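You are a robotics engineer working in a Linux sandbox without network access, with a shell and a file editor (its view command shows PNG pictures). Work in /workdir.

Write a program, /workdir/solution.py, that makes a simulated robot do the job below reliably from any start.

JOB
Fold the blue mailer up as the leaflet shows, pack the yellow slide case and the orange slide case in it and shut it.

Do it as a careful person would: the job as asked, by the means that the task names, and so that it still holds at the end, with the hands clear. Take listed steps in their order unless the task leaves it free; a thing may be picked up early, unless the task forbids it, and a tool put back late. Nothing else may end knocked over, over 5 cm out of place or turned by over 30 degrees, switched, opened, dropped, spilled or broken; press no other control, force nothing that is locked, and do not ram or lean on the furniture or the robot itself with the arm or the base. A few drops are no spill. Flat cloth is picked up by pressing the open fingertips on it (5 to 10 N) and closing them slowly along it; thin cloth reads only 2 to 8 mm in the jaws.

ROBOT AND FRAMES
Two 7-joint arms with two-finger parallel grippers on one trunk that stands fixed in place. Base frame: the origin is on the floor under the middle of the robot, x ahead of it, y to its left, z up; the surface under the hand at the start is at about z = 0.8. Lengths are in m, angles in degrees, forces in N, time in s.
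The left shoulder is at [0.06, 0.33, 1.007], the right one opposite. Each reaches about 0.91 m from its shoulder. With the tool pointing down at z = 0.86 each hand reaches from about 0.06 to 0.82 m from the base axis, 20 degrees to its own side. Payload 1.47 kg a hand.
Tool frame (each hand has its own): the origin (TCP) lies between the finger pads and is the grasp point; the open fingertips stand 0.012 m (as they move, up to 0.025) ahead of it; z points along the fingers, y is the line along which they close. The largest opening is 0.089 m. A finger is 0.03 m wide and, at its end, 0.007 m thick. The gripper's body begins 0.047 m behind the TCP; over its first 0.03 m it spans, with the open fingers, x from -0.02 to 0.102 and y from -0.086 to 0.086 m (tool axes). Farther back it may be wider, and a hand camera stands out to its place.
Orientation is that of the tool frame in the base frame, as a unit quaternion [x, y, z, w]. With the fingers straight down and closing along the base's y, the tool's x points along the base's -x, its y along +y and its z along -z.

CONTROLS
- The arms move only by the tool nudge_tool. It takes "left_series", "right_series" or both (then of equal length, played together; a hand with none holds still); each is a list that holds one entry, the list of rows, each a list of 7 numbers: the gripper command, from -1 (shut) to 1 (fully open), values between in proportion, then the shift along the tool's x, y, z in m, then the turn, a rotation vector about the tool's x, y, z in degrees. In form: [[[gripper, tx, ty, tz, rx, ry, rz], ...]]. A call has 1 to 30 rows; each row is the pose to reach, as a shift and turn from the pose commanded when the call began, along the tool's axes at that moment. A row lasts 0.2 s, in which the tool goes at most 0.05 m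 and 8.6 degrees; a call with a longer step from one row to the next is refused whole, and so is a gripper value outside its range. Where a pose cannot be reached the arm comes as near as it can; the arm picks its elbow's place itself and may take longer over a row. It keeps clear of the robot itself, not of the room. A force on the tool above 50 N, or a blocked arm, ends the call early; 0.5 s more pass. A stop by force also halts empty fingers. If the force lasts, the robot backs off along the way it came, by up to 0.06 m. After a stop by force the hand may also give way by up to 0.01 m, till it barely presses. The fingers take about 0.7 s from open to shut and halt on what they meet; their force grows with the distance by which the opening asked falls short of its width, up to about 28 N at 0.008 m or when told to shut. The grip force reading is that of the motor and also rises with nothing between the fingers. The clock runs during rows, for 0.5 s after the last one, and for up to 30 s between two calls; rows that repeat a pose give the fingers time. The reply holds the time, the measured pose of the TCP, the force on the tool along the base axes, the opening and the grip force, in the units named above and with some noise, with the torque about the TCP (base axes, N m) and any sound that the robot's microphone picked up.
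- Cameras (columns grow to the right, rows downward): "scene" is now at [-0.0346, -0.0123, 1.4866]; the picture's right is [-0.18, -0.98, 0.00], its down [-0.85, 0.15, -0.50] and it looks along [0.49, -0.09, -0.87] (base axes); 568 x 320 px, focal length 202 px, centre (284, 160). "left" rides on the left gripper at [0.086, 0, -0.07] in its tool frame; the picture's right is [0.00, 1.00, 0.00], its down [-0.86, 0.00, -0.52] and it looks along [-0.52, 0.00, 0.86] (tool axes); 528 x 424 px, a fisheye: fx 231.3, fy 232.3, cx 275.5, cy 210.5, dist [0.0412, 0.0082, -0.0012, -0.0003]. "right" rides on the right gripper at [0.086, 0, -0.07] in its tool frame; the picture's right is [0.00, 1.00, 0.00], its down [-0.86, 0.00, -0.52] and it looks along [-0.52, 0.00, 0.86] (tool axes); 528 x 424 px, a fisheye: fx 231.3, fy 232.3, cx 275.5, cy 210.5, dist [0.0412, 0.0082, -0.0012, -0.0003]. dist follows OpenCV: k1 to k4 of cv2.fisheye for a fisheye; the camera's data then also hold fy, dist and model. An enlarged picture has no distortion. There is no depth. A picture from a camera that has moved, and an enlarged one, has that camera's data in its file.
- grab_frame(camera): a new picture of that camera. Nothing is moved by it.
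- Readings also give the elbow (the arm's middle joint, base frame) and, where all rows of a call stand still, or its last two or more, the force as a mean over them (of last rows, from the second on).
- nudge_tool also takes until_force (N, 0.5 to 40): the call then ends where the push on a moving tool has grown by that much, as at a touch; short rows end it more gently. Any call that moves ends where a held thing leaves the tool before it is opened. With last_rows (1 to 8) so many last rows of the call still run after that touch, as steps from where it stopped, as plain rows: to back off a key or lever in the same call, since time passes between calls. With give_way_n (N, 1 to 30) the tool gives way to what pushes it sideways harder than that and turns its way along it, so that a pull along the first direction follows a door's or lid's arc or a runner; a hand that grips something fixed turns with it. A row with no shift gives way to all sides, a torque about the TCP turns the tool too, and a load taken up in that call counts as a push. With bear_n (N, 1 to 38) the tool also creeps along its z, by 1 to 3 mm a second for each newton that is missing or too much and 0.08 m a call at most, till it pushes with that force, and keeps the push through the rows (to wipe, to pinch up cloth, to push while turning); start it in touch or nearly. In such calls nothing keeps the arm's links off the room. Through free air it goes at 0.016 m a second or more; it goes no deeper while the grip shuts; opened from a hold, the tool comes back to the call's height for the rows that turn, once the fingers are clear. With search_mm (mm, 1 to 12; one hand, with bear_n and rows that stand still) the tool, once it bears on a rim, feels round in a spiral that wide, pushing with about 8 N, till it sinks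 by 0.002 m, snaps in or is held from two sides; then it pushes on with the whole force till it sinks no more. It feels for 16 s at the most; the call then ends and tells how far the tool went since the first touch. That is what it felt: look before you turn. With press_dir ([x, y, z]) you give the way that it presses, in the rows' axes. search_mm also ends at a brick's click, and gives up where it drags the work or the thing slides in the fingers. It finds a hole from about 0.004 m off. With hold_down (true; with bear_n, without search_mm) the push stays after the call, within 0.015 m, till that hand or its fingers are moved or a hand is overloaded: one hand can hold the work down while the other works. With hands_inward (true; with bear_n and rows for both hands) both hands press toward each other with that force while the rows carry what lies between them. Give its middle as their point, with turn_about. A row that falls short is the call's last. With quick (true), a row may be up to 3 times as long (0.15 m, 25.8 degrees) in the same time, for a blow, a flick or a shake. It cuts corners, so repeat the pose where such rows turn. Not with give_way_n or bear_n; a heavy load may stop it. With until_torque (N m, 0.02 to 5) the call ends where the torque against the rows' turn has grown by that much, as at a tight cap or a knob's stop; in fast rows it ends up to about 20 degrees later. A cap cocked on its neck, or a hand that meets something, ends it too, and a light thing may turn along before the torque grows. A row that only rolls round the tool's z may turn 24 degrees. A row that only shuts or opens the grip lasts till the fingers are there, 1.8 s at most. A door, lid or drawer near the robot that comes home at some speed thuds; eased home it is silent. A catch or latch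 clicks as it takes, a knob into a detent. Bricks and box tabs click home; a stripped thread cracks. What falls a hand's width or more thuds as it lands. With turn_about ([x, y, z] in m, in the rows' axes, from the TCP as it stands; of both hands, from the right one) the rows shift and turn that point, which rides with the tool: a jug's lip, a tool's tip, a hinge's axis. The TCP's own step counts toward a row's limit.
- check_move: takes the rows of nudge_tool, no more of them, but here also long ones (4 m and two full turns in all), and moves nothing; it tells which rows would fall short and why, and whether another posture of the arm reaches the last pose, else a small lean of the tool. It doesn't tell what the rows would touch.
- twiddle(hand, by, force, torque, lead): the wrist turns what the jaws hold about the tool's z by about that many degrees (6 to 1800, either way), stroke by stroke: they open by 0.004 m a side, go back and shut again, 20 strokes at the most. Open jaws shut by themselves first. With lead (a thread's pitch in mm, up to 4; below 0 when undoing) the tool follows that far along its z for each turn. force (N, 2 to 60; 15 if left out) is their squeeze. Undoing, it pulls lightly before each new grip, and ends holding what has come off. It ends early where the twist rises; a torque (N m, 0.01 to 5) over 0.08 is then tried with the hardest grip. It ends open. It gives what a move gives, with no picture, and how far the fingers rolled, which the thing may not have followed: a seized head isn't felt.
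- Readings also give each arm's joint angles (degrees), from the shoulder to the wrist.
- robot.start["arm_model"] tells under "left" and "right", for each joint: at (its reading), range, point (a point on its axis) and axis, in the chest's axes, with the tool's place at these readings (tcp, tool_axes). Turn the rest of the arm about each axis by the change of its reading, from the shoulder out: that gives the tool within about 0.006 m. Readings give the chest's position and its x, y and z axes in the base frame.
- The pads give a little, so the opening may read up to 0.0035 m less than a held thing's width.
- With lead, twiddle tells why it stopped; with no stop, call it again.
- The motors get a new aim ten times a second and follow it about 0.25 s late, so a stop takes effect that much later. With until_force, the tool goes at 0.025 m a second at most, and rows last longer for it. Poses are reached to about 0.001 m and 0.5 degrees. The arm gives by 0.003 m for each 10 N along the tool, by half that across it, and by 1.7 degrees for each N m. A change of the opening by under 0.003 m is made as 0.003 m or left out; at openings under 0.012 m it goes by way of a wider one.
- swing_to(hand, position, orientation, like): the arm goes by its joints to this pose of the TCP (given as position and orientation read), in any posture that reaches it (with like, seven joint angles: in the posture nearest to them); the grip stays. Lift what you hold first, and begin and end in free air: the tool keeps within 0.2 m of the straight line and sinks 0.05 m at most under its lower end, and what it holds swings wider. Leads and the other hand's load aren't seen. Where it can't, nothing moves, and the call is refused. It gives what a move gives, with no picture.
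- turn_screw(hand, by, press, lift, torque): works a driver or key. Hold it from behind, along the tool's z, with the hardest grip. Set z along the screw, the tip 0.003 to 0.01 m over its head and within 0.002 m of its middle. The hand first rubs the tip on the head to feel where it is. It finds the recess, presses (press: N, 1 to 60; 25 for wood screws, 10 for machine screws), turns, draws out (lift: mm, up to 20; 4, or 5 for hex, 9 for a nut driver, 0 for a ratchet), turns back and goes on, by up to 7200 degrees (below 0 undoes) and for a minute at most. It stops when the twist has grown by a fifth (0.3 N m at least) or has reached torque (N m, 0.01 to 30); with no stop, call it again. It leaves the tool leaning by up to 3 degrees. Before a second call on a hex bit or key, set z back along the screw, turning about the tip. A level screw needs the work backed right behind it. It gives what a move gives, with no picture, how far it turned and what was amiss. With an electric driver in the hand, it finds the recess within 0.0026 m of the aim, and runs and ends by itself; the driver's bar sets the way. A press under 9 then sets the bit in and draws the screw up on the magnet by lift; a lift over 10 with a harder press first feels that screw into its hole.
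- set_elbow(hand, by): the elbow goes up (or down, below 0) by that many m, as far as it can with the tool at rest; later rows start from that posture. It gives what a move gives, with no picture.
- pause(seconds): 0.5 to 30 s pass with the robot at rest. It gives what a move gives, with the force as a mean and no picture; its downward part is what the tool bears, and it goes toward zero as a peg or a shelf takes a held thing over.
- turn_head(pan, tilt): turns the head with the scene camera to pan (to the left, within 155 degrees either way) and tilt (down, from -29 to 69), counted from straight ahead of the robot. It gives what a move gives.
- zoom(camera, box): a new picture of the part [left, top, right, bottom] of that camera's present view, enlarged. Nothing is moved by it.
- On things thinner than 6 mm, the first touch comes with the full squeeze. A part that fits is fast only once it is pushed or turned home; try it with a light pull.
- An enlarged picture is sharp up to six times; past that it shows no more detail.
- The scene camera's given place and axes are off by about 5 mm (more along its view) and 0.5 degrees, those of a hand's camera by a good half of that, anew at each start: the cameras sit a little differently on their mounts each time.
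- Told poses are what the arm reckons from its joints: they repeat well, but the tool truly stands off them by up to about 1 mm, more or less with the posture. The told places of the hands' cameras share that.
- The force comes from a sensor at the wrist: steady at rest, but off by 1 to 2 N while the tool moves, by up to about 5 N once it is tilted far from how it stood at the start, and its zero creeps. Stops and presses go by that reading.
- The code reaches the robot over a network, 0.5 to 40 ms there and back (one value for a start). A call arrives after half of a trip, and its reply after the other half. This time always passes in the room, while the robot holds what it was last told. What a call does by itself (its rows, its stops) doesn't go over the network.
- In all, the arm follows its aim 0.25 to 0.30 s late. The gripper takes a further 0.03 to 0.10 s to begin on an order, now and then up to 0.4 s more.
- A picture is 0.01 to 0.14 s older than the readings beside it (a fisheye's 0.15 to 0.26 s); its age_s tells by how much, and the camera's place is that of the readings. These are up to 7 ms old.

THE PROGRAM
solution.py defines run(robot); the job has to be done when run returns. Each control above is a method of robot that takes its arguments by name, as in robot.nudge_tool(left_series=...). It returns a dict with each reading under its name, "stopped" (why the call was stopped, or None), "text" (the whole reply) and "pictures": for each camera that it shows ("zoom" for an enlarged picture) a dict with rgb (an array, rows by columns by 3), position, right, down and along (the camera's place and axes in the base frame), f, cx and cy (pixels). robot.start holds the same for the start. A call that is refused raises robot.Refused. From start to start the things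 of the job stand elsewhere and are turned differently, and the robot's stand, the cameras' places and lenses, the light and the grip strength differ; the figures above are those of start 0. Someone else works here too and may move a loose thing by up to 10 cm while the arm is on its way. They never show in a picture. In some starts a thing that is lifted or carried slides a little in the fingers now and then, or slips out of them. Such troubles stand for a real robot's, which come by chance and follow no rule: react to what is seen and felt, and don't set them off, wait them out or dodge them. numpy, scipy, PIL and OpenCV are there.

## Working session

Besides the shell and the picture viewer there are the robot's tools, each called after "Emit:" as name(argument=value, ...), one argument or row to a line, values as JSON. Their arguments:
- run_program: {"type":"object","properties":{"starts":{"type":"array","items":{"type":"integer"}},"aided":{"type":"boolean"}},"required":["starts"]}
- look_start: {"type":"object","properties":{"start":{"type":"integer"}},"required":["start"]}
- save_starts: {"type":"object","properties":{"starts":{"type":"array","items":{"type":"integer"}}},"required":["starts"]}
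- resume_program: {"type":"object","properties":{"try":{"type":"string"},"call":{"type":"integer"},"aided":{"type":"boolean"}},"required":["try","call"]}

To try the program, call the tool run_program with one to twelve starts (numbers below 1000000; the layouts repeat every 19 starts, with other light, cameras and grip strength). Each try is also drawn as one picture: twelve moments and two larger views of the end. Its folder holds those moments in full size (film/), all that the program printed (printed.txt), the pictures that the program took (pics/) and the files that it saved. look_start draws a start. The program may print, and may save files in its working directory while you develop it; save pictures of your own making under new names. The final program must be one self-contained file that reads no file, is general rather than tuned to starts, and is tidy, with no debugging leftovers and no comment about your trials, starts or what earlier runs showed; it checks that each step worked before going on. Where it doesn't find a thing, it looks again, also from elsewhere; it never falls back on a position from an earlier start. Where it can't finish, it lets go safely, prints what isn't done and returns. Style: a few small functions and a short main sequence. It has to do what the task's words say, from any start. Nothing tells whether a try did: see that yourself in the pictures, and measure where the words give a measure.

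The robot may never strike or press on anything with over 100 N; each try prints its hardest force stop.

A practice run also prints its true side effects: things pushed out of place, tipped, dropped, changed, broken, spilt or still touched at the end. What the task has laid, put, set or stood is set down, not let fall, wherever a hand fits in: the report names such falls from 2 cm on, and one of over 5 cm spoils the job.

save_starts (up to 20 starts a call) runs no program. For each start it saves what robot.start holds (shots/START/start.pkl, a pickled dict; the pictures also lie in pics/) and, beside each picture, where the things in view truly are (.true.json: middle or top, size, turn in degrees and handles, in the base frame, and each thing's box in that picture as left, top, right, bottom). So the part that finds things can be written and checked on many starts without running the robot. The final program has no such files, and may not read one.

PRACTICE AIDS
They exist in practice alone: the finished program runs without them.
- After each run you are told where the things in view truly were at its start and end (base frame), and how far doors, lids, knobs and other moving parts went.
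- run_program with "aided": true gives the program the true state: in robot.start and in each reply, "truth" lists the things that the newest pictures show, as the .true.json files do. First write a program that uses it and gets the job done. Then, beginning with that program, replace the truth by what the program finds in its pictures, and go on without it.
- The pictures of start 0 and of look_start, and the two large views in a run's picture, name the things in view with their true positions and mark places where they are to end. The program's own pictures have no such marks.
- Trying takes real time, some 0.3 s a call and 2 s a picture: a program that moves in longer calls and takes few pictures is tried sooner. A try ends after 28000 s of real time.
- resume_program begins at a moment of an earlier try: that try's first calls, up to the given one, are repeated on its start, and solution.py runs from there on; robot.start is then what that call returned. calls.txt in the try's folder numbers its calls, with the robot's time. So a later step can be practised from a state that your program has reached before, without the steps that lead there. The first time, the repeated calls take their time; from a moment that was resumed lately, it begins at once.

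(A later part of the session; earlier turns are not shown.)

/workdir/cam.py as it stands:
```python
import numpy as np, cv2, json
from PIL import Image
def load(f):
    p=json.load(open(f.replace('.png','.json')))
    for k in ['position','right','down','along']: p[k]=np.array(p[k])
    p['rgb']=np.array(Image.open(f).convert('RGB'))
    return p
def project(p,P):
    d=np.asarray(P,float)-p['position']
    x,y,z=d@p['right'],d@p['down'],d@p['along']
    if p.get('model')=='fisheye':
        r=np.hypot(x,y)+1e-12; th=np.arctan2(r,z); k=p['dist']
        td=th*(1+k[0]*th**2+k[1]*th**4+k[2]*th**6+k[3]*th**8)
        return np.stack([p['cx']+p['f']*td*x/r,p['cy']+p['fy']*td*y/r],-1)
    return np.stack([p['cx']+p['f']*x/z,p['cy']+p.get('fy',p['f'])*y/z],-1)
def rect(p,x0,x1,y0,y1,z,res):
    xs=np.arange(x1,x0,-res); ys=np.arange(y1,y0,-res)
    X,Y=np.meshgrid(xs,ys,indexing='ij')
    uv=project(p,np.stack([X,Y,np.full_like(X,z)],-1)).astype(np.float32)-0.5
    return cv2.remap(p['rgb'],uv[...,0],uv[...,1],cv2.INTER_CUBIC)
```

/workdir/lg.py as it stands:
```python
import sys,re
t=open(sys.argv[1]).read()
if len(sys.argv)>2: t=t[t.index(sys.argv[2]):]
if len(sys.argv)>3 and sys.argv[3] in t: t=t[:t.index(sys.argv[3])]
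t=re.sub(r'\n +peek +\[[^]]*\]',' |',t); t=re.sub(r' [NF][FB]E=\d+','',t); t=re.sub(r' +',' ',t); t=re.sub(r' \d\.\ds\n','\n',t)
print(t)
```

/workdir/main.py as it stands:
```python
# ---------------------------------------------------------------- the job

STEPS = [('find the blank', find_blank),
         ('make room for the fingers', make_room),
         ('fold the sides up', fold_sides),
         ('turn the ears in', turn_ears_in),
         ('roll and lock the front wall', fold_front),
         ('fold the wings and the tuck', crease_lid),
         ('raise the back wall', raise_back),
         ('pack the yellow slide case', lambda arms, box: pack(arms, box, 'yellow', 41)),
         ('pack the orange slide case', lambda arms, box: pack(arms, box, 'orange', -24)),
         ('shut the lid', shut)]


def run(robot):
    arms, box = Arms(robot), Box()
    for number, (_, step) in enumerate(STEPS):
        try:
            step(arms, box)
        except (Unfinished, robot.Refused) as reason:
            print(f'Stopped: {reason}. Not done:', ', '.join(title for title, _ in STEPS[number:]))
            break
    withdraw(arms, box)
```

```bash
cd /workdir; python lg.py runs/052_start133/log.txt "== turn" | tail -22 | cut -c1-200; for s in 134 153; do grep -h mount runs/052_start$s/log.txt; python lg.py runs/052_start$s/log.txt "== pack the yellow" "== shut" | grep -v "pick r\|place r" | cut -c1-150; done; grep -h "^mount" runs/052_*/log.txt | sed 's/.*cast//'
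```

```text
== turn the ears in 158.1 [ 36 -6 0 126 0 59 125] [ 51 -7 -9 154 76 25 -28]
 169.6 fold_ear l e=-0.1,0.3,0.3 F=0.2,0.8,0.2 g=0.0/21 
 175.7 fold_ear l e=0.2,0.1,0.2 F=-0.1,-0.4,-0.2 g=0.0/21 
 183.6 fold_ear l e=-0.5,0.2,0.3 F=-0.2,-0.1,0.1 g=0.0/21 
 189.7 fold_ear l e=-0.4,0.8,-0.1 F=-0.3,-0.1,0.2 g=0.0/22 
 sv6 t=196 [133, 113] [ 2.2 -0.8 -0.1]/83/85
 202.7 ease_off r e=-0.1,0.3,-0.1 F=0.2,0.3,0.2 g=0.0/21 
 sv7 t=208 [101] [ 0.8 0.7 -0.2]
 215.9 press l e=0.8,0.2,2.5 F=-1.6,1.3,6.2 g=0.0/22 
 217.0 press l e=1.7,-0.1,9.9 F=-12.0,10.5,34.7 g=0.0/21 
 218.0 press l e=6.4,-3.1,8.7 F=2.9,-3.2,17.1 g=0.0/21 
 219.2 press l e=5.3,-2.3,15.0 F=-11.1,9.1,45.4 g=0.0/21 
 220.3 press l e=7.5,-3.2,9.2 F=5.7,-4.8,15.4 g=0.0/21 
FAILED turn the ears in 220.3 the holding hand does not bear on the mailer
 221.5 withdraw l e=0.4,0.1,1.0 F=-2.0,1.1,4.5 g=7.9/0 r e=0.0,-0.2,-0.1 F=-0.1,0.5,0.0 g=7.9/0 
 223.5 withdraw l e=-0.1,0.9,0.2 F=0.0,-0.1,-0.4 g=7.9/0 r e=0.0,0.5,0.3 F=0.0,0.3,-0.2 g=7.9/0 

mount [ 1.    0.58 -2.77  0.28 -0.05  0.27] [-3.44  1.99 -0.74 -0.04 -0.41  0.38] cast [0.99 1.02 0.98] [0.98 1.02 0.99] [316.4 115.2 814.8   0.4]
== pack the yellow slide case 503.4 [ 41 -46 -72 154 -1 61 -18] [ 37 1 19 119 0 60 58]
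 sv20 t=512 [154, 124] [-3.3 0.6 -0.4]
 cs21 [ 377.4 -131. 815.4 164.7 -3.6 0.4] [28, 50] err [-7.6 2. -8.6] -0.3 tilt 0
 cs22 [315.9 159.3 812.5 -3.7 -10.1 -0.2] [37] err [-13.1 3.3 -14.5] -1.7 tilt 0
== pack the orange slide case 541.5 [ 41 -46 -72 154 -1 61 -18] [ 42 10 19 108 -4 62 65]
 sv23 t=547 [170, 114] [-3.5 1.3 -0.8]
 cs24 None
 cs25 [328.4 155.9 825.5 177.9 -0.5 4.3] [29, 43] err [-0.6 -0.1 -1.5] -0.1 tilt 0
 cs26 [313.9 91. 819.5 -1.7 -0.1 0.6] [41] err [-5.1 -1. -7.5] 0.3 tilt 0

mount [-2.    1.45 -3.2  -0.04 -0.05 -0.01] [ 0.77  0.1  -2.98  0.31  0.07 -0.18] cast [1.01 1.03 0.96] [1.04 1.03 0.93] [317.2 114.6 814.2   0.2]
== pack the yellow slide case 491.0 [ 42 -45 -72 154 0 61 -19] [ 33 0 23 119 0 60 58]
 sv20 t=499 [155, 123] [ 0.1 -1.1 0.1]
 cs21 [ 384.3 -132.3 814.7 164.9 -7.1 -2.5] [36, 41] err [-0.7 0.7 -9.3] -0.1 tilt 0
 cs22 None
 sv23 t=533 [162, 121] [-0.4 -0.4 0.1]
 cs24 [ 234.9 -147.2 823.2 95.8 -5.3 -0.4] [40, 52] err [-0.1 -0.2 -0.8] -0.2 tilt 0
 cs25 [319.8 161.4 832.3 -0.2 6.4 6.9] [45] err [-5.2 6.4 5.3] 1.8 tilt 0
 sv26 t=569 [141, 111] [-0.5 -0.7 0.1]
 cs27 None
 cs28 None
 cs29 None
 cs30 None
 cs31 None
 cs32 None
FAILED pack the yellow slide case 618.9 the yellow slide case is not to be found
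 620.4 withdraw l e=0.0,0.0,0.0 F=-0.1,0.5,-0.5 g=8.0/0 r e=0.1,0.1,-1.1 F=0.3,-0.2,0.2 g=80.4/0 
 622.3 withdraw l e=0.4,-0.2,0.2 F=-0.4,0.0,-0.2 g=8.0/0 r e=0.7,-0.3,-1.2 F=0.3,-0.1,-0.1 g=80.4/0 

 [1.1  1.02 0.88] [0.98 1.04 0.97] [331.   18.8 814.   -0.1]
 [0.99 1.02 0.98] [0.98 1.02 0.99] [316.4 115.2 814.8   0.4]
 [0.96 1.03 1.01] [0.95 1.02 1.03] [473.6 166.9 814.5   0.3]
 [0.97 1.   1.03] [0.99 0.99 1.02] [320.5  49.9 814.8  -0.3]
 [0.99 1.03 0.98] [1.01 1.03 0.96] [330.1  66.8 813.6   0.2]
 [1.04 1.03 0.93] [1.09 1.02 0.9 ] [380.3 167.5 814.2  -0.1]
 [1.   1.03 0.96] [1.01 1.03 0.96] [326.4 126.6 814.7  -0.2]
 [0.97 1.03 1.  ] [1.   1.02 0.98] [430.   70.5 814.7  -0.1]
 [1.   1.03 0.97] [1.05 1.02 0.93] [320.2  40.9 814.2   0.7]
 [1.05 1.01 0.94] [1.01 1.01 0.97] [330.7 118.5 815.   -0.1]
 [0.98 1.   1.02] [0.97 1.02 1.01] [319.3 106.4 814.3  -0.4]
 [1.01 1.03 0.96] [1.04 1.03 0.93] [317.2 114.6 814.2   0.2]
```

```bash
cd /workdir && for s in 134 153; do awk '$4=="grab_frame"' runs/052_start$s/calls.txt | awk '{print NR, $2}' | awk '$2>490 && $2<545' | tr '\n' ';'; echo; ls runs/052_start$s/pics | grep png | tail -n +4 | awk '{print NR":"$1}' | sed -n 41,52p | tr '\n' ' '; echo; done; cat t8.py
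```

```text
40 500.8;41 503.5;42 509.6;43 512.1;44 518.2;45 521.3;46 530.2;47 541.5;48 544.1;
41:295_right.png 42:299_right.png 43:302_right.png 44:305_right.png 45:308_right.png 46:314_right.png 47:323_right.png 48:326_right.png 49:329_right.png 50:332_right.png 51:335_right.png 52:338_right.png 
41 491.1;42 496.9;43 499.3;44 505.2;45 508.2;46 517.0;47 528.4;48 530.9;49 533.4;50 539.2;51 543.7;
41:295_right.png 42:299_right.png 43:302_right.png 44:305_right.png 45:308_right.png 46:314_right.png 47:323_right.png 48:326_right.png 49:329_right.png 50:332_right.png 51:335_right.png 52:342_right.png 
exec(open('vtest.py').read())
ims=[]
for f in sys.argv[2:]:
    p=loadp(f); v=View(p,sys.argv[1],np.zeros(6),runcast(f.split('/pics')[0]))
    ims+=[p['rgb'],np.dstack([(v.tint*255).clip(0,255).astype(np.uint8)]*3)]
save(ims,'pics/a.png',2)
```

```bash
cd /workdir && python t8.py yellow runs/052_start134/pics/305_right.png runs/052_start153/pics/305_right.png
```

```text
(no output)
```

View /workdir/pics/a.png

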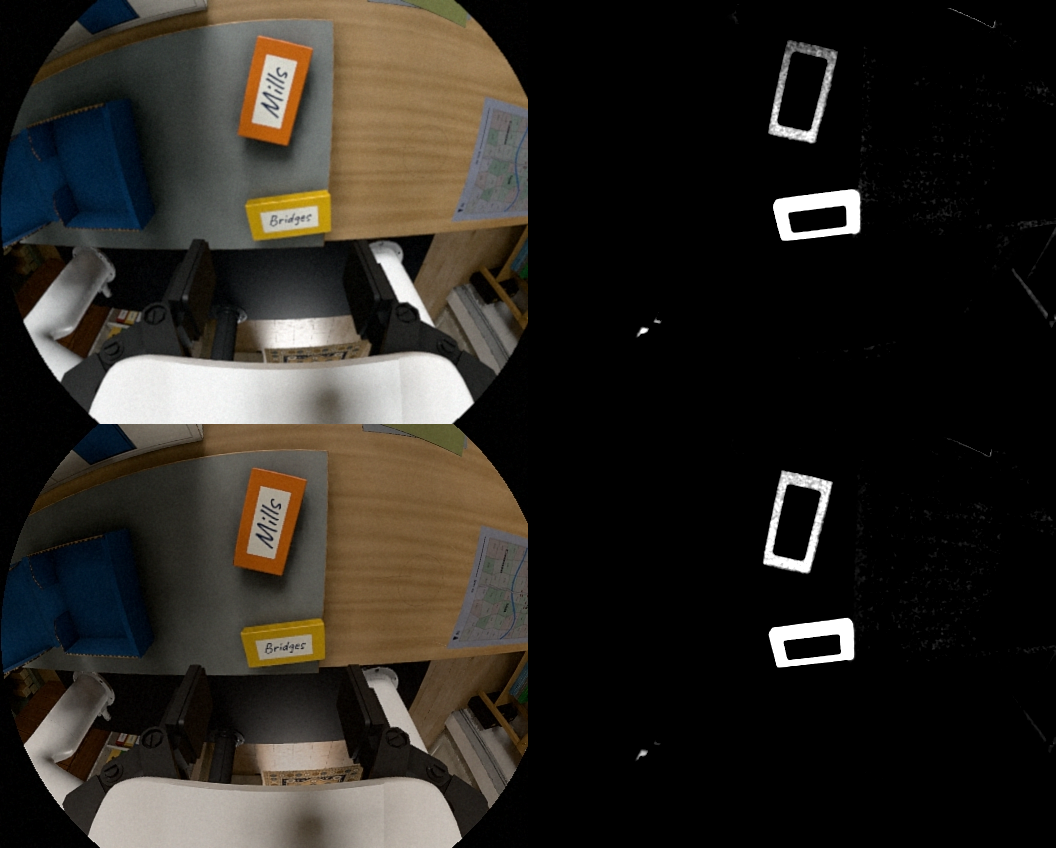

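```bash
cd /workdir && cat vtest.py; cat t12.py; ls runs/052_start134/pics | grep 305; ls runs | tr '\n' ' '
```

```text
import sys,json,pickle,cv2
exec(open('core.py').read()); exec(open('vision.py').read())
from cam import load
def loadp(f):
    p=load(f)
    if p.get('dist') is None: p.pop('dist',None)
    return p
def draw(view,faces,scale=2,reach=3):
    im=cv2.resize(view.picture['rgb'],None,fx=scale,fy=scale,interpolation=cv2.INTER_CUBIC)
    for pts,c in ((outline(view,faces)[1],(255,0,0)),(edges(view,faces,reach)[1],(0,255,0))):
        for q in pts: cv2.circle(im,tuple(int(v) for v in ((q+0.5)*scale-0.5)*16),16,c,-1,cv2.LINE_AA,4)
    return im
def save(ims,f,cols=2):
    from PIL import Image
    h=max(i.shape[0] for i in ims); w=max(i.shape[1] for i in ims)
    W=np.zeros((h*((len(ims)+cols-1)//cols),w*cols,3),np.uint8)
    for k,i in enumerate(ims): W[k//cols*h:k//cols*h+i.shape[0],k%cols*w:k%cols*w+i.shape[1]]=i
    Image.fromarray(W).save(f)
import glob,functools
@functools.cache
def runcast(d,cam='right'):
    l=[l for l in open(d+'/log.txt') if l.startswith('mount')][0]
    box=Box(); box.place=np.array(l.split('[')[-1].strip(' ]\n').split(),float)
    f=sorted(glob.glob(d+f'/pics/0*_{cam}.png'))[4]
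    return View(loadp(f),'blue',np.zeros(6),1).cast(box.at(grid(np.s_[-132:133:264, -200:300:5, 0:1])))
exec(open('vtest.py').read())
import os
ims=[]
for s in range(200):
    if not os.path.exists(f'shots/{s}'): continue
    f=f'shots/{s}/pics/000_right.png'; p=loadp(f)
    t=json.load(open(f.replace('.png','.true.json'))); t=t['things'] if isinstance(t,dict) else t
    T={a['name']:a for a in t}; box=Box(); box.place=np.r_[1000*np.array(T['blue mailer']['centre'][:2]),815,0]
    cast=View(p,'blue',np.zeros(6),1).cast(box.at(grid(np.s_[-132:133:264, -200:300:5, 0:1])))
    out=[]
    for n in ('yellow','orange'):
        v=View(p,n,np.zeros(6),cast); spot,share=search([v],case_faces(np.zeros(6)),829,range(0,180,6))
        a=T.get(n+' slide case')
        if not a: continue
        c=1000*np.array(a['centre']); e=np.linalg.norm(spot[:2]-c[:2])
        G=grid(np.s_[200:700:4,-550:400:4,805:806]); G=G[np.linalg.norm(G[:,:2]-c[:2],axis=1)>80]
        fp=sum((v.read(v.project(g)[None])>0.25).sum() for g in np.array_split(G,4))*16/5720
        if fp>0.25: out.append(f'{n} FP {fp:.2f}')
        if (share<0.7 or e>10) and v.project(c)[1]>35:
            out.append(f'{n} {share:.2f} {e:.0f}')
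            q=v.project(c).astype(int); pad=lambda im:np.pad(im,((60,60),(60,60),(0,0)))[q[1]:q[1]+120,q[0]:q[0]+120]
            ims+=[pad(p['rgb']),pad(np.dstack([(v.tint*255).clip(0,255).astype(np.uint8)]*3))]
    if out: print(s,cast.round(2),*out)
save(ims,'pics/a.png',8)
305_right.json
305_right.png
002_start1 003_start0 004_start0 005_start0 006_start0 007_start0 008_start0 009_start0 010_start0 011_start0 012_start0 013_start0 014_start0 015_start0 016_start0 017_start0 018_start0 019_start0 020_start0 021_start0 022_start0 023_start0 024_start0 025_start0 026_start0 027_start0 028_start0 029_start0 030_start0 031_start0 032_start18 033_start2 033_start6 033_start8 034_start8 035_start6 036_start6 037_start13 037_start19 037_start27 037_start37 037_start4 037_start9 038_start10 038_start11 038_start12 038_start14 038_start16 038_start3 038_start5 038_start7 039_start20 039_start21 039_start25 039_start28 039_start32 039_start34 039_start36 039_start38 039_start46 039_start56 042_start57 042_start58 042_start59 042_start60 042_start61 042_start63 042_start65 042_start66 042_start70 042_start72 042_start74 042_start75 043_start59 044_start59 045_start59 046_start59 047_start111 047_start112 047_start113 047_start114 047_start115 047_start116 047_start117 047_start118 047_start119 047_start120 047_start121 047_start122 048_start115 048_start119 049_start115 050_start115 051_start115 052_start133 052_start134 052_start135 052_start138 052_start140 052_start142 052_start144 052_start146 052_start147 052_start148 052_start150 052_start153 
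```

```bash
cd /workdir && wc -l core.py vision.py steps.py main.py && cat core.py
```

```text
  163 core.py
  239 vision.py
  488 steps.py
   23 main.py
  913 total
"""Folds the blue mailer, packs the two slide cases in it and shuts it. Lengths in mm, angles in degrees.

The mailer's frame has its origin under the middle of the base, y toward the lid and x away from the robot.
A hand's pose is the array (x, y, z of the TCP, yaw, lean vector, finger gap).
"""
import re

import cv2
import numpy as np
from scipy.optimize import least_squares
from scipy.spatial.transform import Rotation as Rot

X, Y, Z = np.eye(3)
OTHER = {'left': 'right', 'right': 'left'}
SIDE = {'left': 1, 'right': -1}
TRAVEL_HEIGHT = 135
ENOUGH_EDGE_POINTS = 38


class Unfinished(Exception):
    pass


# ---------------------------------------------------------------- arms

def turn(axis, degrees):
    return Rot.from_rotvec(np.radians(degrees) * np.asarray(axis, float))


def wrap(degrees, period=360):
    return (degrees + period / 2) % period - period / 2


def swing(flat, up, angle):
    """A panel's direction and its outer normal at a fold angle."""
    c, s = np.cos(np.radians(angle)), np.sin(np.radians(angle))
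    return flat * c + up * s, flat * s - up * c


def attitude(yaw, lean):
    """Fingers down, turned by yaw, with the wrist leant toward the vector lean."""
    return turn(np.cross(Z, lean), 1) * turn(Z, yaw) * turn(Y, 180)


def tip_length(gap):
    return np.sqrt(55.0 ** 2 - (gap / 2 - 8) ** 2) - 29.4


def pose(point, yaw, lean, gap, pad=None):
    """Hand pose with the fingertips' middle at point, or the inner face of the finger on the side pad."""
    hand = attitude(yaw, lean)
    tcp = point - tip_length(gap) * hand.apply(Z)
    if pad is not None:
        tcp = tcp - gap / 2 * np.sign(hand.apply(Y) @ pad) * hand.apply(Y)
    return np.r_[tcp, yaw, lean, gap]


def shifted(hand_pose, by):
    return hand_pose + np.r_[by, np.zeros(5)]


class Arms:
    """Keeps the poses that the hands were last told, and turns waypoints into rows."""

    def __init__(self, robot):
        self.robot, self.reply, self.clicks, self.bearing = robot, robot.start, 0, {}
        self.mount = {camera: np.zeros(6) for camera in ('left', 'right', 'scene')}
        self.cast = {camera: np.ones(3) for camera in self.mount}
        self.zero = {hand: np.zeros(3) for hand in OTHER}
        self.aim = {hand: np.r_[np.zeros(7), self.gap(hand)] for hand in OTHER}
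        self.aim = {hand: self.measured(hand) for hand in OTHER}

    def position(self, hand):
        return 1000 * np.array(self.reply[hand + '_position'])

    def gap(self, hand):
        return 1000 * self.reply[hand + '_finger_gap']

    def force(self, hand):
        return self.reply[hand + '_force'] - self.zero[hand]

    def measured(self, hand):
        reached, aim = Rot.from_quat(self.reply[hand + '_orientation']), self.aim[hand]
        up = -reached.apply(Z)
        lean = np.r_[up[:2], 0] * np.degrees(1 / np.sinc(np.arccos(min(up[2], 1)) / np.pi))
        yaw = -(attitude(0, lean).inv() * reached).as_rotvec(degrees=True)[2]
        return np.r_[self.position(hand), aim[3] + wrap(yaw - aim[3]), lean, aim[7]]

    def rows(self, hand, poses):
        start = self.aim[hand]
        back = attitude(start[3], start[4:7]).inv()
        return [np.r_[np.clip(p[7] / 44.5 - 1, -1, 1), back.apply(p[:3] - start[:3]) / 1000,
                      (back * attitude(p[3], p[4:7])).as_rotvec(degrees=True)].tolist() for p in poses]

    def plan(self, ways, step):
        """Equally many poses for each hand, at most step apart, through the waypoints."""
        now, path = self.aim, {hand: [] for hand in ways}
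        for i in range(max(map(len, ways.values()))):
            goal = {hand: way[min(i, len(way) - 1)] for hand, way in ways.items()}
            size = max(max(np.linalg.norm(c[:3]) / step, (abs(c[3]) + np.linalg.norm(c[4:7])) / 8.4)
                       for c in (goal[hand] - now[hand] for hand in ways))
            for hand in ways:
                path[hand] += list(np.linspace(now[hand], goal[hand], int(size) + 2)[1:])
            now = goal
        return path

    def move(self, ways, step=40, rest=0, **options):
        """Leads the hands through their waypoints, and tells whether nothing stopped them."""
        path = {hand: poses + poses[-1:] * rest for hand, poses in self.plan(ways, step).items()}
        while any(path.values()):
            part = {hand: poses[:30] for hand, poses in path.items()}
            self.reply = self.robot.nudge_tool(**{h + '_series': [self.rows(h, p)] for h, p in part.items()}, **options)
            self.clicks += ' '.join(re.findall('heard:.*', self.reply['text'])).count('click')
            stop = self.reply['stopped']
            row = int((re.findall(r'row (\d+)', stop) or [1])[0]) if stop else 30
            self.aim.update({hand: poses[:row][-1] for hand, poses in part.items()})
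            path = {hand: poses[row:] or poses[-1:] * bool(stop) for hand, poses in path.items()}
            if stop:  # A stop makes both hands' measured poses their aims, so a holding hand must press anew.
                idle = {hand: [self.aim[hand]] for hand in OTHER if hand not in path}
                self.aim = {hand: self.measured(hand) for hand in OTHER}
                if 'left the tool' not in stop:
                    return False
                path = self.plan({**idle, **path}, step)
        return True

    def raise_elbow(self, hand, goal):
        """Swings the arm to goal with the elbow on top, if it has drifted to where the shoulder's range runs out."""
        first, _, third, elbow, _, wrist, roll = self.reply[hand + '_joint angles']
        if abs(third) > 30:
            self.reply = self.robot.swing_to(hand=hand, position=(goal[:3] / 1000).tolist(),
                                             orientation=attitude(goal[3], goal[4:7]).as_quat().tolist(),
                                             like=[first + third, 0, 0, elbow, 0, wrist, roll])

    def shift(self, hand, by, step=3, **options):
        return self.move({hand: [shifted(self.aim[hand], by)]}, step, **options)

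    def press(self, hand, force):
        """Bears down with the force, and keeps the push straight."""
        self.bearing = {hand: force}
        for share in (0.5, 0.8, 1, 1, 1):
            excess = self.force(hand) - share * force * Z
            if np.linalg.norm(excess) > 3:
                self.shift(hand, excess * (0.4, 0.3, 0.42))
        if self.force(hand)[2] < force / 2:
            raise Unfinished('the holding hand does not bear on the mailer')

    def keep_hold(self):
        for hand, force in self.bearing.items():
            if self.force(hand)[2] < force / 2:
                self.press(hand, force)

    def ease_off(self, hand):
        self.bearing = {}
        self.move({hand: [shifted(self.measured(hand), 8 * Z)]}, 5)

    def settle(self, hand, limit):
        """Makes up for the arm's give, with no more force than limit."""
        goal = self.aim[hand][:3]
        for _ in range(5):
            short = goal - self.position(hand)
            if np.linalg.norm(short) < 1.2 or np.linalg.norm(self.force(hand)) > limit:
                break
            self.shift(hand, short * min(1, 3.5 / np.linalg.norm(short)))
```

```bash
cd /workdir && cat vision.py
```

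```text
# ---------------------------------------------------------------- shapes

def mirrored(half):
    return half + [(-x, y) for x, y in half[::-1]]


# Panels of the blank: parent, direction away from the crease, distance of the crease, outline.
PANELS = {
    'base': (None, X, 0, mirrored([(76.5, -76.5), (76.5, 76.5)])),
    'front wall': ('base', -Y, 76.5, mirrored([(78, -121.5), (78, -76.5)])),
    'wall top': ('front wall', -Y, 121.5, mirrored([(74, -128), (74, -121.5)])),
    'inner wall': ('wall top', -Y, 128, mirrored([(71, -172), (74, -128)])),
    'back wall': ('base', Y, 76.5, mirrored([(76.5, 76.5), (76.5, 122)])),
    'lid': ('back wall', Y, 122, mirrored([(72, 122), (72, 264.5)])),
    'tuck': ('lid', Y, 264.5, mirrored([(67, 264.5), (55, 301)]))}
ENDS = {'near': -1, 'far': 1}
PANELS.update({
    f'{end} {part}': (parent, flat, crease, [(sign * x, y) for x, y in corners[::sign]])
    for end, sign in ENDS.items() for part, parent, flat, crease, corners in (
        ('side', 'base', sign * X, 76.5, [(76.5, -74), (121.5, -74), (121.5, 74), (76.5, 74)]),
        ('back ear', end + ' side', Y, 74, [(80, 74), (120, 74), (120, 105), (110, 125.5), (80, 125.5)]),
        ('front ear', end + ' side', -Y, 73.5, [(80, -132), (110, -132), (120, -113), (120, -73.5), (80, -73.5)]),
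        ('wing', 'lid', sign * X, 72, [(72, 129), (88, 138), (101, 152), (108.5, 168), (108.5, 243), (72, 257)]))})
CASE = np.array([103, 54, 17])


def mailer_faces(place, angles):
    """Both faces of every panel, each anticlockwise seen from outside; place is x, y, z, yaw."""
    frames, faces = {None: (turn(Z, place[3]).as_matrix(), place[:3] + 1.5 * Z)}, []
    for name, (parent, flat, crease, corners) in PANELS.items():
        axes, origin = frames[parent]
        fold = cv2.Rodrigues(np.radians(angles.get(name, 0)) * np.array([flat[1], -flat[0], 0]))[0]
        axes, origin = frames[name] = axes @ fold, origin + axes @ (flat - fold @ flat) * crease
        middle = origin + np.array(corners) @ axes.T[:2]
        faces += [middle + 1.5 * axes[:, 2], middle[::-1] - 1.5 * axes[:, 2]]
    return faces


def case_faces(case):
    """The faces of a slide case, given as x, y, z, yaw and the x and y of its lean."""
    top = np.array([(1, 1, 1), (-1, 1, 1), (-1, -1, 1), (1, -1, 1)]) / 2
    cube = [np.roll(face, axis, 1) for face in (top, top[::-1] - Z) for axis in range(3)]
    return list(attitude(case[3], np.r_[case[4:], 0]).apply(np.vstack(cube) * CASE).reshape(6, 4, 3) + case[:3])


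class Box:
    """What is known of the mailer: its place and the angles of its creases."""

    def __init__(self):
        self.place, self.angles = np.array([400, 0, 815.0, 0]), dict.fromkeys(list(PANELS)[1:], 0.0)

    def way(self, vector):
        return turn(Z, self.place[3]).apply(vector)

    def at(self, points):
        return self.place[:3] + self.way(points)

    def local(self, points):
        return turn(Z, -self.place[3]).apply(points - self.place[:3])

    def pose(self, point, yaw, lean=0 * Z, gap=0, pad=None):
        return pose(self.at(point), yaw + self.place[3], self.way(lean), gap, None if pad is None else self.way(pad))


# ---------------------------------------------------------------- sight

def tint(rgb, cast, colour):
    """How strongly each pixel has the colour, whatever its brightness; from 0.25 on it counts."""
    rgb = cv2.GaussianBlur(rgb.astype(np.float32), (0, 0), 0.7)
    r, g, b = cv2.split(np.float32(rgb / cast))
    if colour == 'blue':
        return np.maximum(0, (b - r) / (b + r + 20))
    red, green, bright = (r - g) / (r + g + 20), (g - b) / (g + b + 20), np.clip(r / 40 - 1.75, 0, 1)
    if colour == 'yellow':
        hue = 6 * green - 9 * red - 60 * np.maximum(0, 0.07 - red) * (rgb[..., 0] < 240)
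    else:
        hue = 8 * red - 1.2 * green - 0.8 - 15 * np.maximum(0, 0.3 * red - green)
    return bright * np.maximum(0, hue)


class View:
    """One colour of a picture; mount is the shift and turn by which the camera is off its told place."""

    def __init__(self, picture, colour, mount, cast):
        self.picture, self.tint, self.mount = picture, tint(picture['rgb'], cast, colour), mount

    def camera(self):
        axes = np.array([self.picture[key] for key in ('right', 'down', 'along')])
        eye = 1000 * self.picture['position'] + self.mount[:3] @ axes
        return eye, cv2.Rodrigues(np.radians(self.mount[3:]))[0] @ axes

    def project(self, points):
        lens, (eye, axes) = self.picture, self.camera()
        seen = (points - eye) @ axes.T
        off = np.linalg.norm(seen[..., :2], axis=-1, keepdims=True) + 1e-9
        angle = np.minimum(np.arctan2(off, seen[..., 2:]), 1.55)
        radius = angle * np.polyval([*lens['dist'][::-1], 1], angle ** 2) if 'dist' in lens else np.tan(angle)
        return seen[..., :2] / off * radius * (lens['f'], lens.get('fy', lens['f'])) + (lens['cx'], lens['cy']) - 0.5

    def read(self, pixels):
        return cv2.remap(self.tint, pixels.astype(np.float32), None, cv2.INTER_LINEAR)

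    def cast(self, points):
        """The camera's colour cast, judged by points that are grey."""
        colours = cv2.remap(self.picture['rgb'], np.float32(self.project(points)[None]), None, cv2.INTER_LINEAR)[0]
        grey = np.median(colours[colours.min(1) > 30], axis=0)
        return grey / grey.mean()

    def share(self, points):
        return (self.read(self.project(points)[None]) > 0.25).mean()


def grid(ranges):
    return np.mgrid[ranges].reshape(3, -1).T


def look(arms, colour, cameras=OTHER):
    return [View(arms.robot.grab_frame(camera=c)['pictures'][c], colour, arms.mount[c], arms.cast[c]) for c in cameras]


def hidden(points, eye, faces):
    """Which of the points lie behind one of the faces."""
    covered, rays = np.zeros(len(points), bool), points - eye
    for face, normal in faces:
        share = (face[0] - eye) @ normal / (rays @ normal - 1e-9)
        inward = np.cross(normal, np.roll(face, -1, 0) - face)
        within = (eye + share[:, None] * rays) @ inward.T > (face * inward).sum(1)
        covered |= within.all(1) & (share > 0) & (share < 0.995)
    return covered


def outline(view, faces):
    """Points along the visible edges: their blends of the corners, their pixels, and the way into their faces."""
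    corners, eye = np.vstack(faces), view.camera()[0]
    unit, blends, facing, first = np.eye(len(corners)), [np.zeros((0, 2, len(corners)))], [], 0
    for face in faces:
        normal, ray = np.cross(face[1] - face[0], face[2] - face[1]), eye - face.mean(0)
        slant = normal @ ray / np.linalg.norm(normal) / np.linalg.norm(ray)
        if slant > 0:
            facing.append((face, normal))
        if not 0 < slant < 0.08:
            for a, b in zip(first + np.arange(len(face)), first + np.roll(np.arange(len(face)), -1)):
                shares = np.linspace(0, 1, int(np.linalg.norm(corners[b] - corners[a]) / 5) + 1)[1:-1]
                blends.append(unit[a] + (shares[:, None] + (0, 0.01))[..., None] * (unit[b] - unit[a]))
        first += len(face)
    blends = np.concatenate(blends)
    pixels, ahead = view.project(blends @ corners).transpose(1, 0, 2)
    inward = (ahead - pixels)[:, ::-1] * (1, -1)
    inward /= np.linalg.norm(inward, axis=1, keepdims=True) + 1e-9
    shown = ~hidden(blends[:, 0] @ corners, eye, facing) & ((pixels > 5) & (pixels + 5 < view.tint.shape[::-1])).all(1)
    return blends[shown, 0], pixels[shown], inward[shown]


def edges(view, faces, reach):
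    """The outline, moved to where the colour begins within reach pixels of it."""
    blends, pixels, inward = outline(view, faces)
    if not len(pixels):
        return blends, pixels, inward
    steps = np.arange(-reach, reach + 0.1, 0.5)
    inner, outer = (view.read(pixels[:, None] + (steps[:, None] + off) * inward[:, None]) for off in (1.5, -1.5))
    rise = np.maximum(inner - outer, 0) * (inner > 0.25)
    best = steps[np.argmax(rise * (1 - 0.4 * abs(steps) / reach), axis=1)]
    near = rise ** 4 * (abs(steps - best[:, None]) <= 1.5) + 1e-12
    found = (near.max(1) > 0.12 ** 4) & (abs(best) < reach)
    return blends[found], (pixels + (near @ steps / near.sum(1))[:, None] * inward)[found], inward[found]


def agreement(views, faces):
    """How long a stretch of the colour's edges the outline lies on, in steps of 8 pixels."""
    return sum(len(np.unique(edges(view, faces, 2)[1] // 8, axis=0)) for view in views)


def fit(views, shape, guess, spread, reaches=(10, 6, 4, 3)):
    """The values, within about spread of guess, at which the faces shape(values) match the views."""
    def values(change):
        return guess + change @ np.diag(spread)[spread > 0]

    def misses(change):
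        corners = np.vstack(shape(values(change)))
        off = np.concatenate([((view.project(blends @ corners) - pixels) * inward).sum(1)
                              for view, (blends, pixels, inward) in zip(views, found)])
        return np.r_[np.sign(off) * reach / 5 * np.sqrt(np.log1p((5 * off / reach) ** 2)), change]
    change = np.zeros((spread > 0).sum())
    for reach in reaches:
        faces = shape(values(change))
        found = [edges(view, faces, reach) for view in views]
        change = least_squares(misses, change, max_nfev=8).x
    return values(change)


def search(views, faces, height, yaws):
    """Scans the table for the footprint of the faces; gives x, y, z, yaw and the share that has the colour."""
    table = np.stack(np.mgrid[100:850:4, -700:800:4, height:height + 1:2], -1)[:, :, 0]
    plan = np.max([view.read(view.project(table)) for view in views], 0)
    plan = cv2.morphologyEx(np.clip(4 * plan - 0.4, 0, 1), cv2.MORPH_CLOSE, np.ones((11, 11)))
    half, best = int(abs(np.vstack(faces)).max() / 3) + 5, (-np.inf,)
    for yaw in yaws:
        stamp = np.zeros((2 * half + 1,) * 2, np.float32)
        for face in faces:
            cv2.fillConvexPoly(stamp, np.rint(turn(Z, yaw).apply(face)[:, 1::-1] / 4 + half).astype(np.int32), 1)
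        score = cv2.filter2D(plan, -1, (2 * stamp - cv2.dilate(stamp, np.ones((7, 7)))) / stamp.sum())
        best = max(best, (score.max(), *table.reshape(-1, 3)[score.argmax()], yaw))
    return np.array(best[1:], float), best[0]


def best_shift(view, faces):
    """The level shift that lays the outline best on the colour's edges, and how well it does."""
    blends, _, inward = outline(view, faces)
    shifts = grid(np.s_[-110:111:5, -110:111:5, 0:1])
    pixels = view.project(blends @ np.vstack(faces) + shifts[:, None])
    score = np.clip(view.read(pixels + 3 * inward) - view.read(pixels - 3 * inward), 0, 0.3).sum(1)
    return score.max(), shifts[score.argmax()].tolist()


def survey(box, views, *creases):
    """Measures the mailer's place and the named creases' angles; tells whether the views show the mailer."""
    def shape(values):
        return mailer_faces(values[:4], dict(zip(box.angles, values[4:])))

    def score(values):
        return agreement(views, shape(values)) / len(views)

    def refined(values, slide, reaches):
        play = [8 if name in creases else 0.7 * (angle > 20) for name, angle in box.angles.items()]
        return fit(views, shape, values, np.r_[slide, slide, 0, slide / 4, play], reaches)
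    angles = list(box.angles.values())
    (_, shift), yaw = max((best_shift(views[0], mailer_faces(box.place + (0, 0, 0, yaw), box.angles)), yaw)
                          for yaw in range(-20, 21, 4))
    kept, moved = (refined(np.r_[box.place + by, angles], 5, (10, 6, 4)) for by in (0, np.r_[shift, yaw]))
    values = moved if score(moved) > 1.2 * score(kept) else kept
    for name in creases:
        index = 4 + list(box.angles).index(name)
        trials = [np.r_[values[:index], angle, values[index + 1:]] for angle in range(-18, 121, 3)]
        values = max([values] + trials, key=lambda trial: score(trial) - abs(trial[index] - box.angles[name]) / 6)
    values = refined(values, 2, (6, 3))
    if score(values) < ENOUGH_EDGE_POINTS:
        return False
    box.place, box.angles = values[:4], dict(zip(box.angles, values[4:]))
    return True
```

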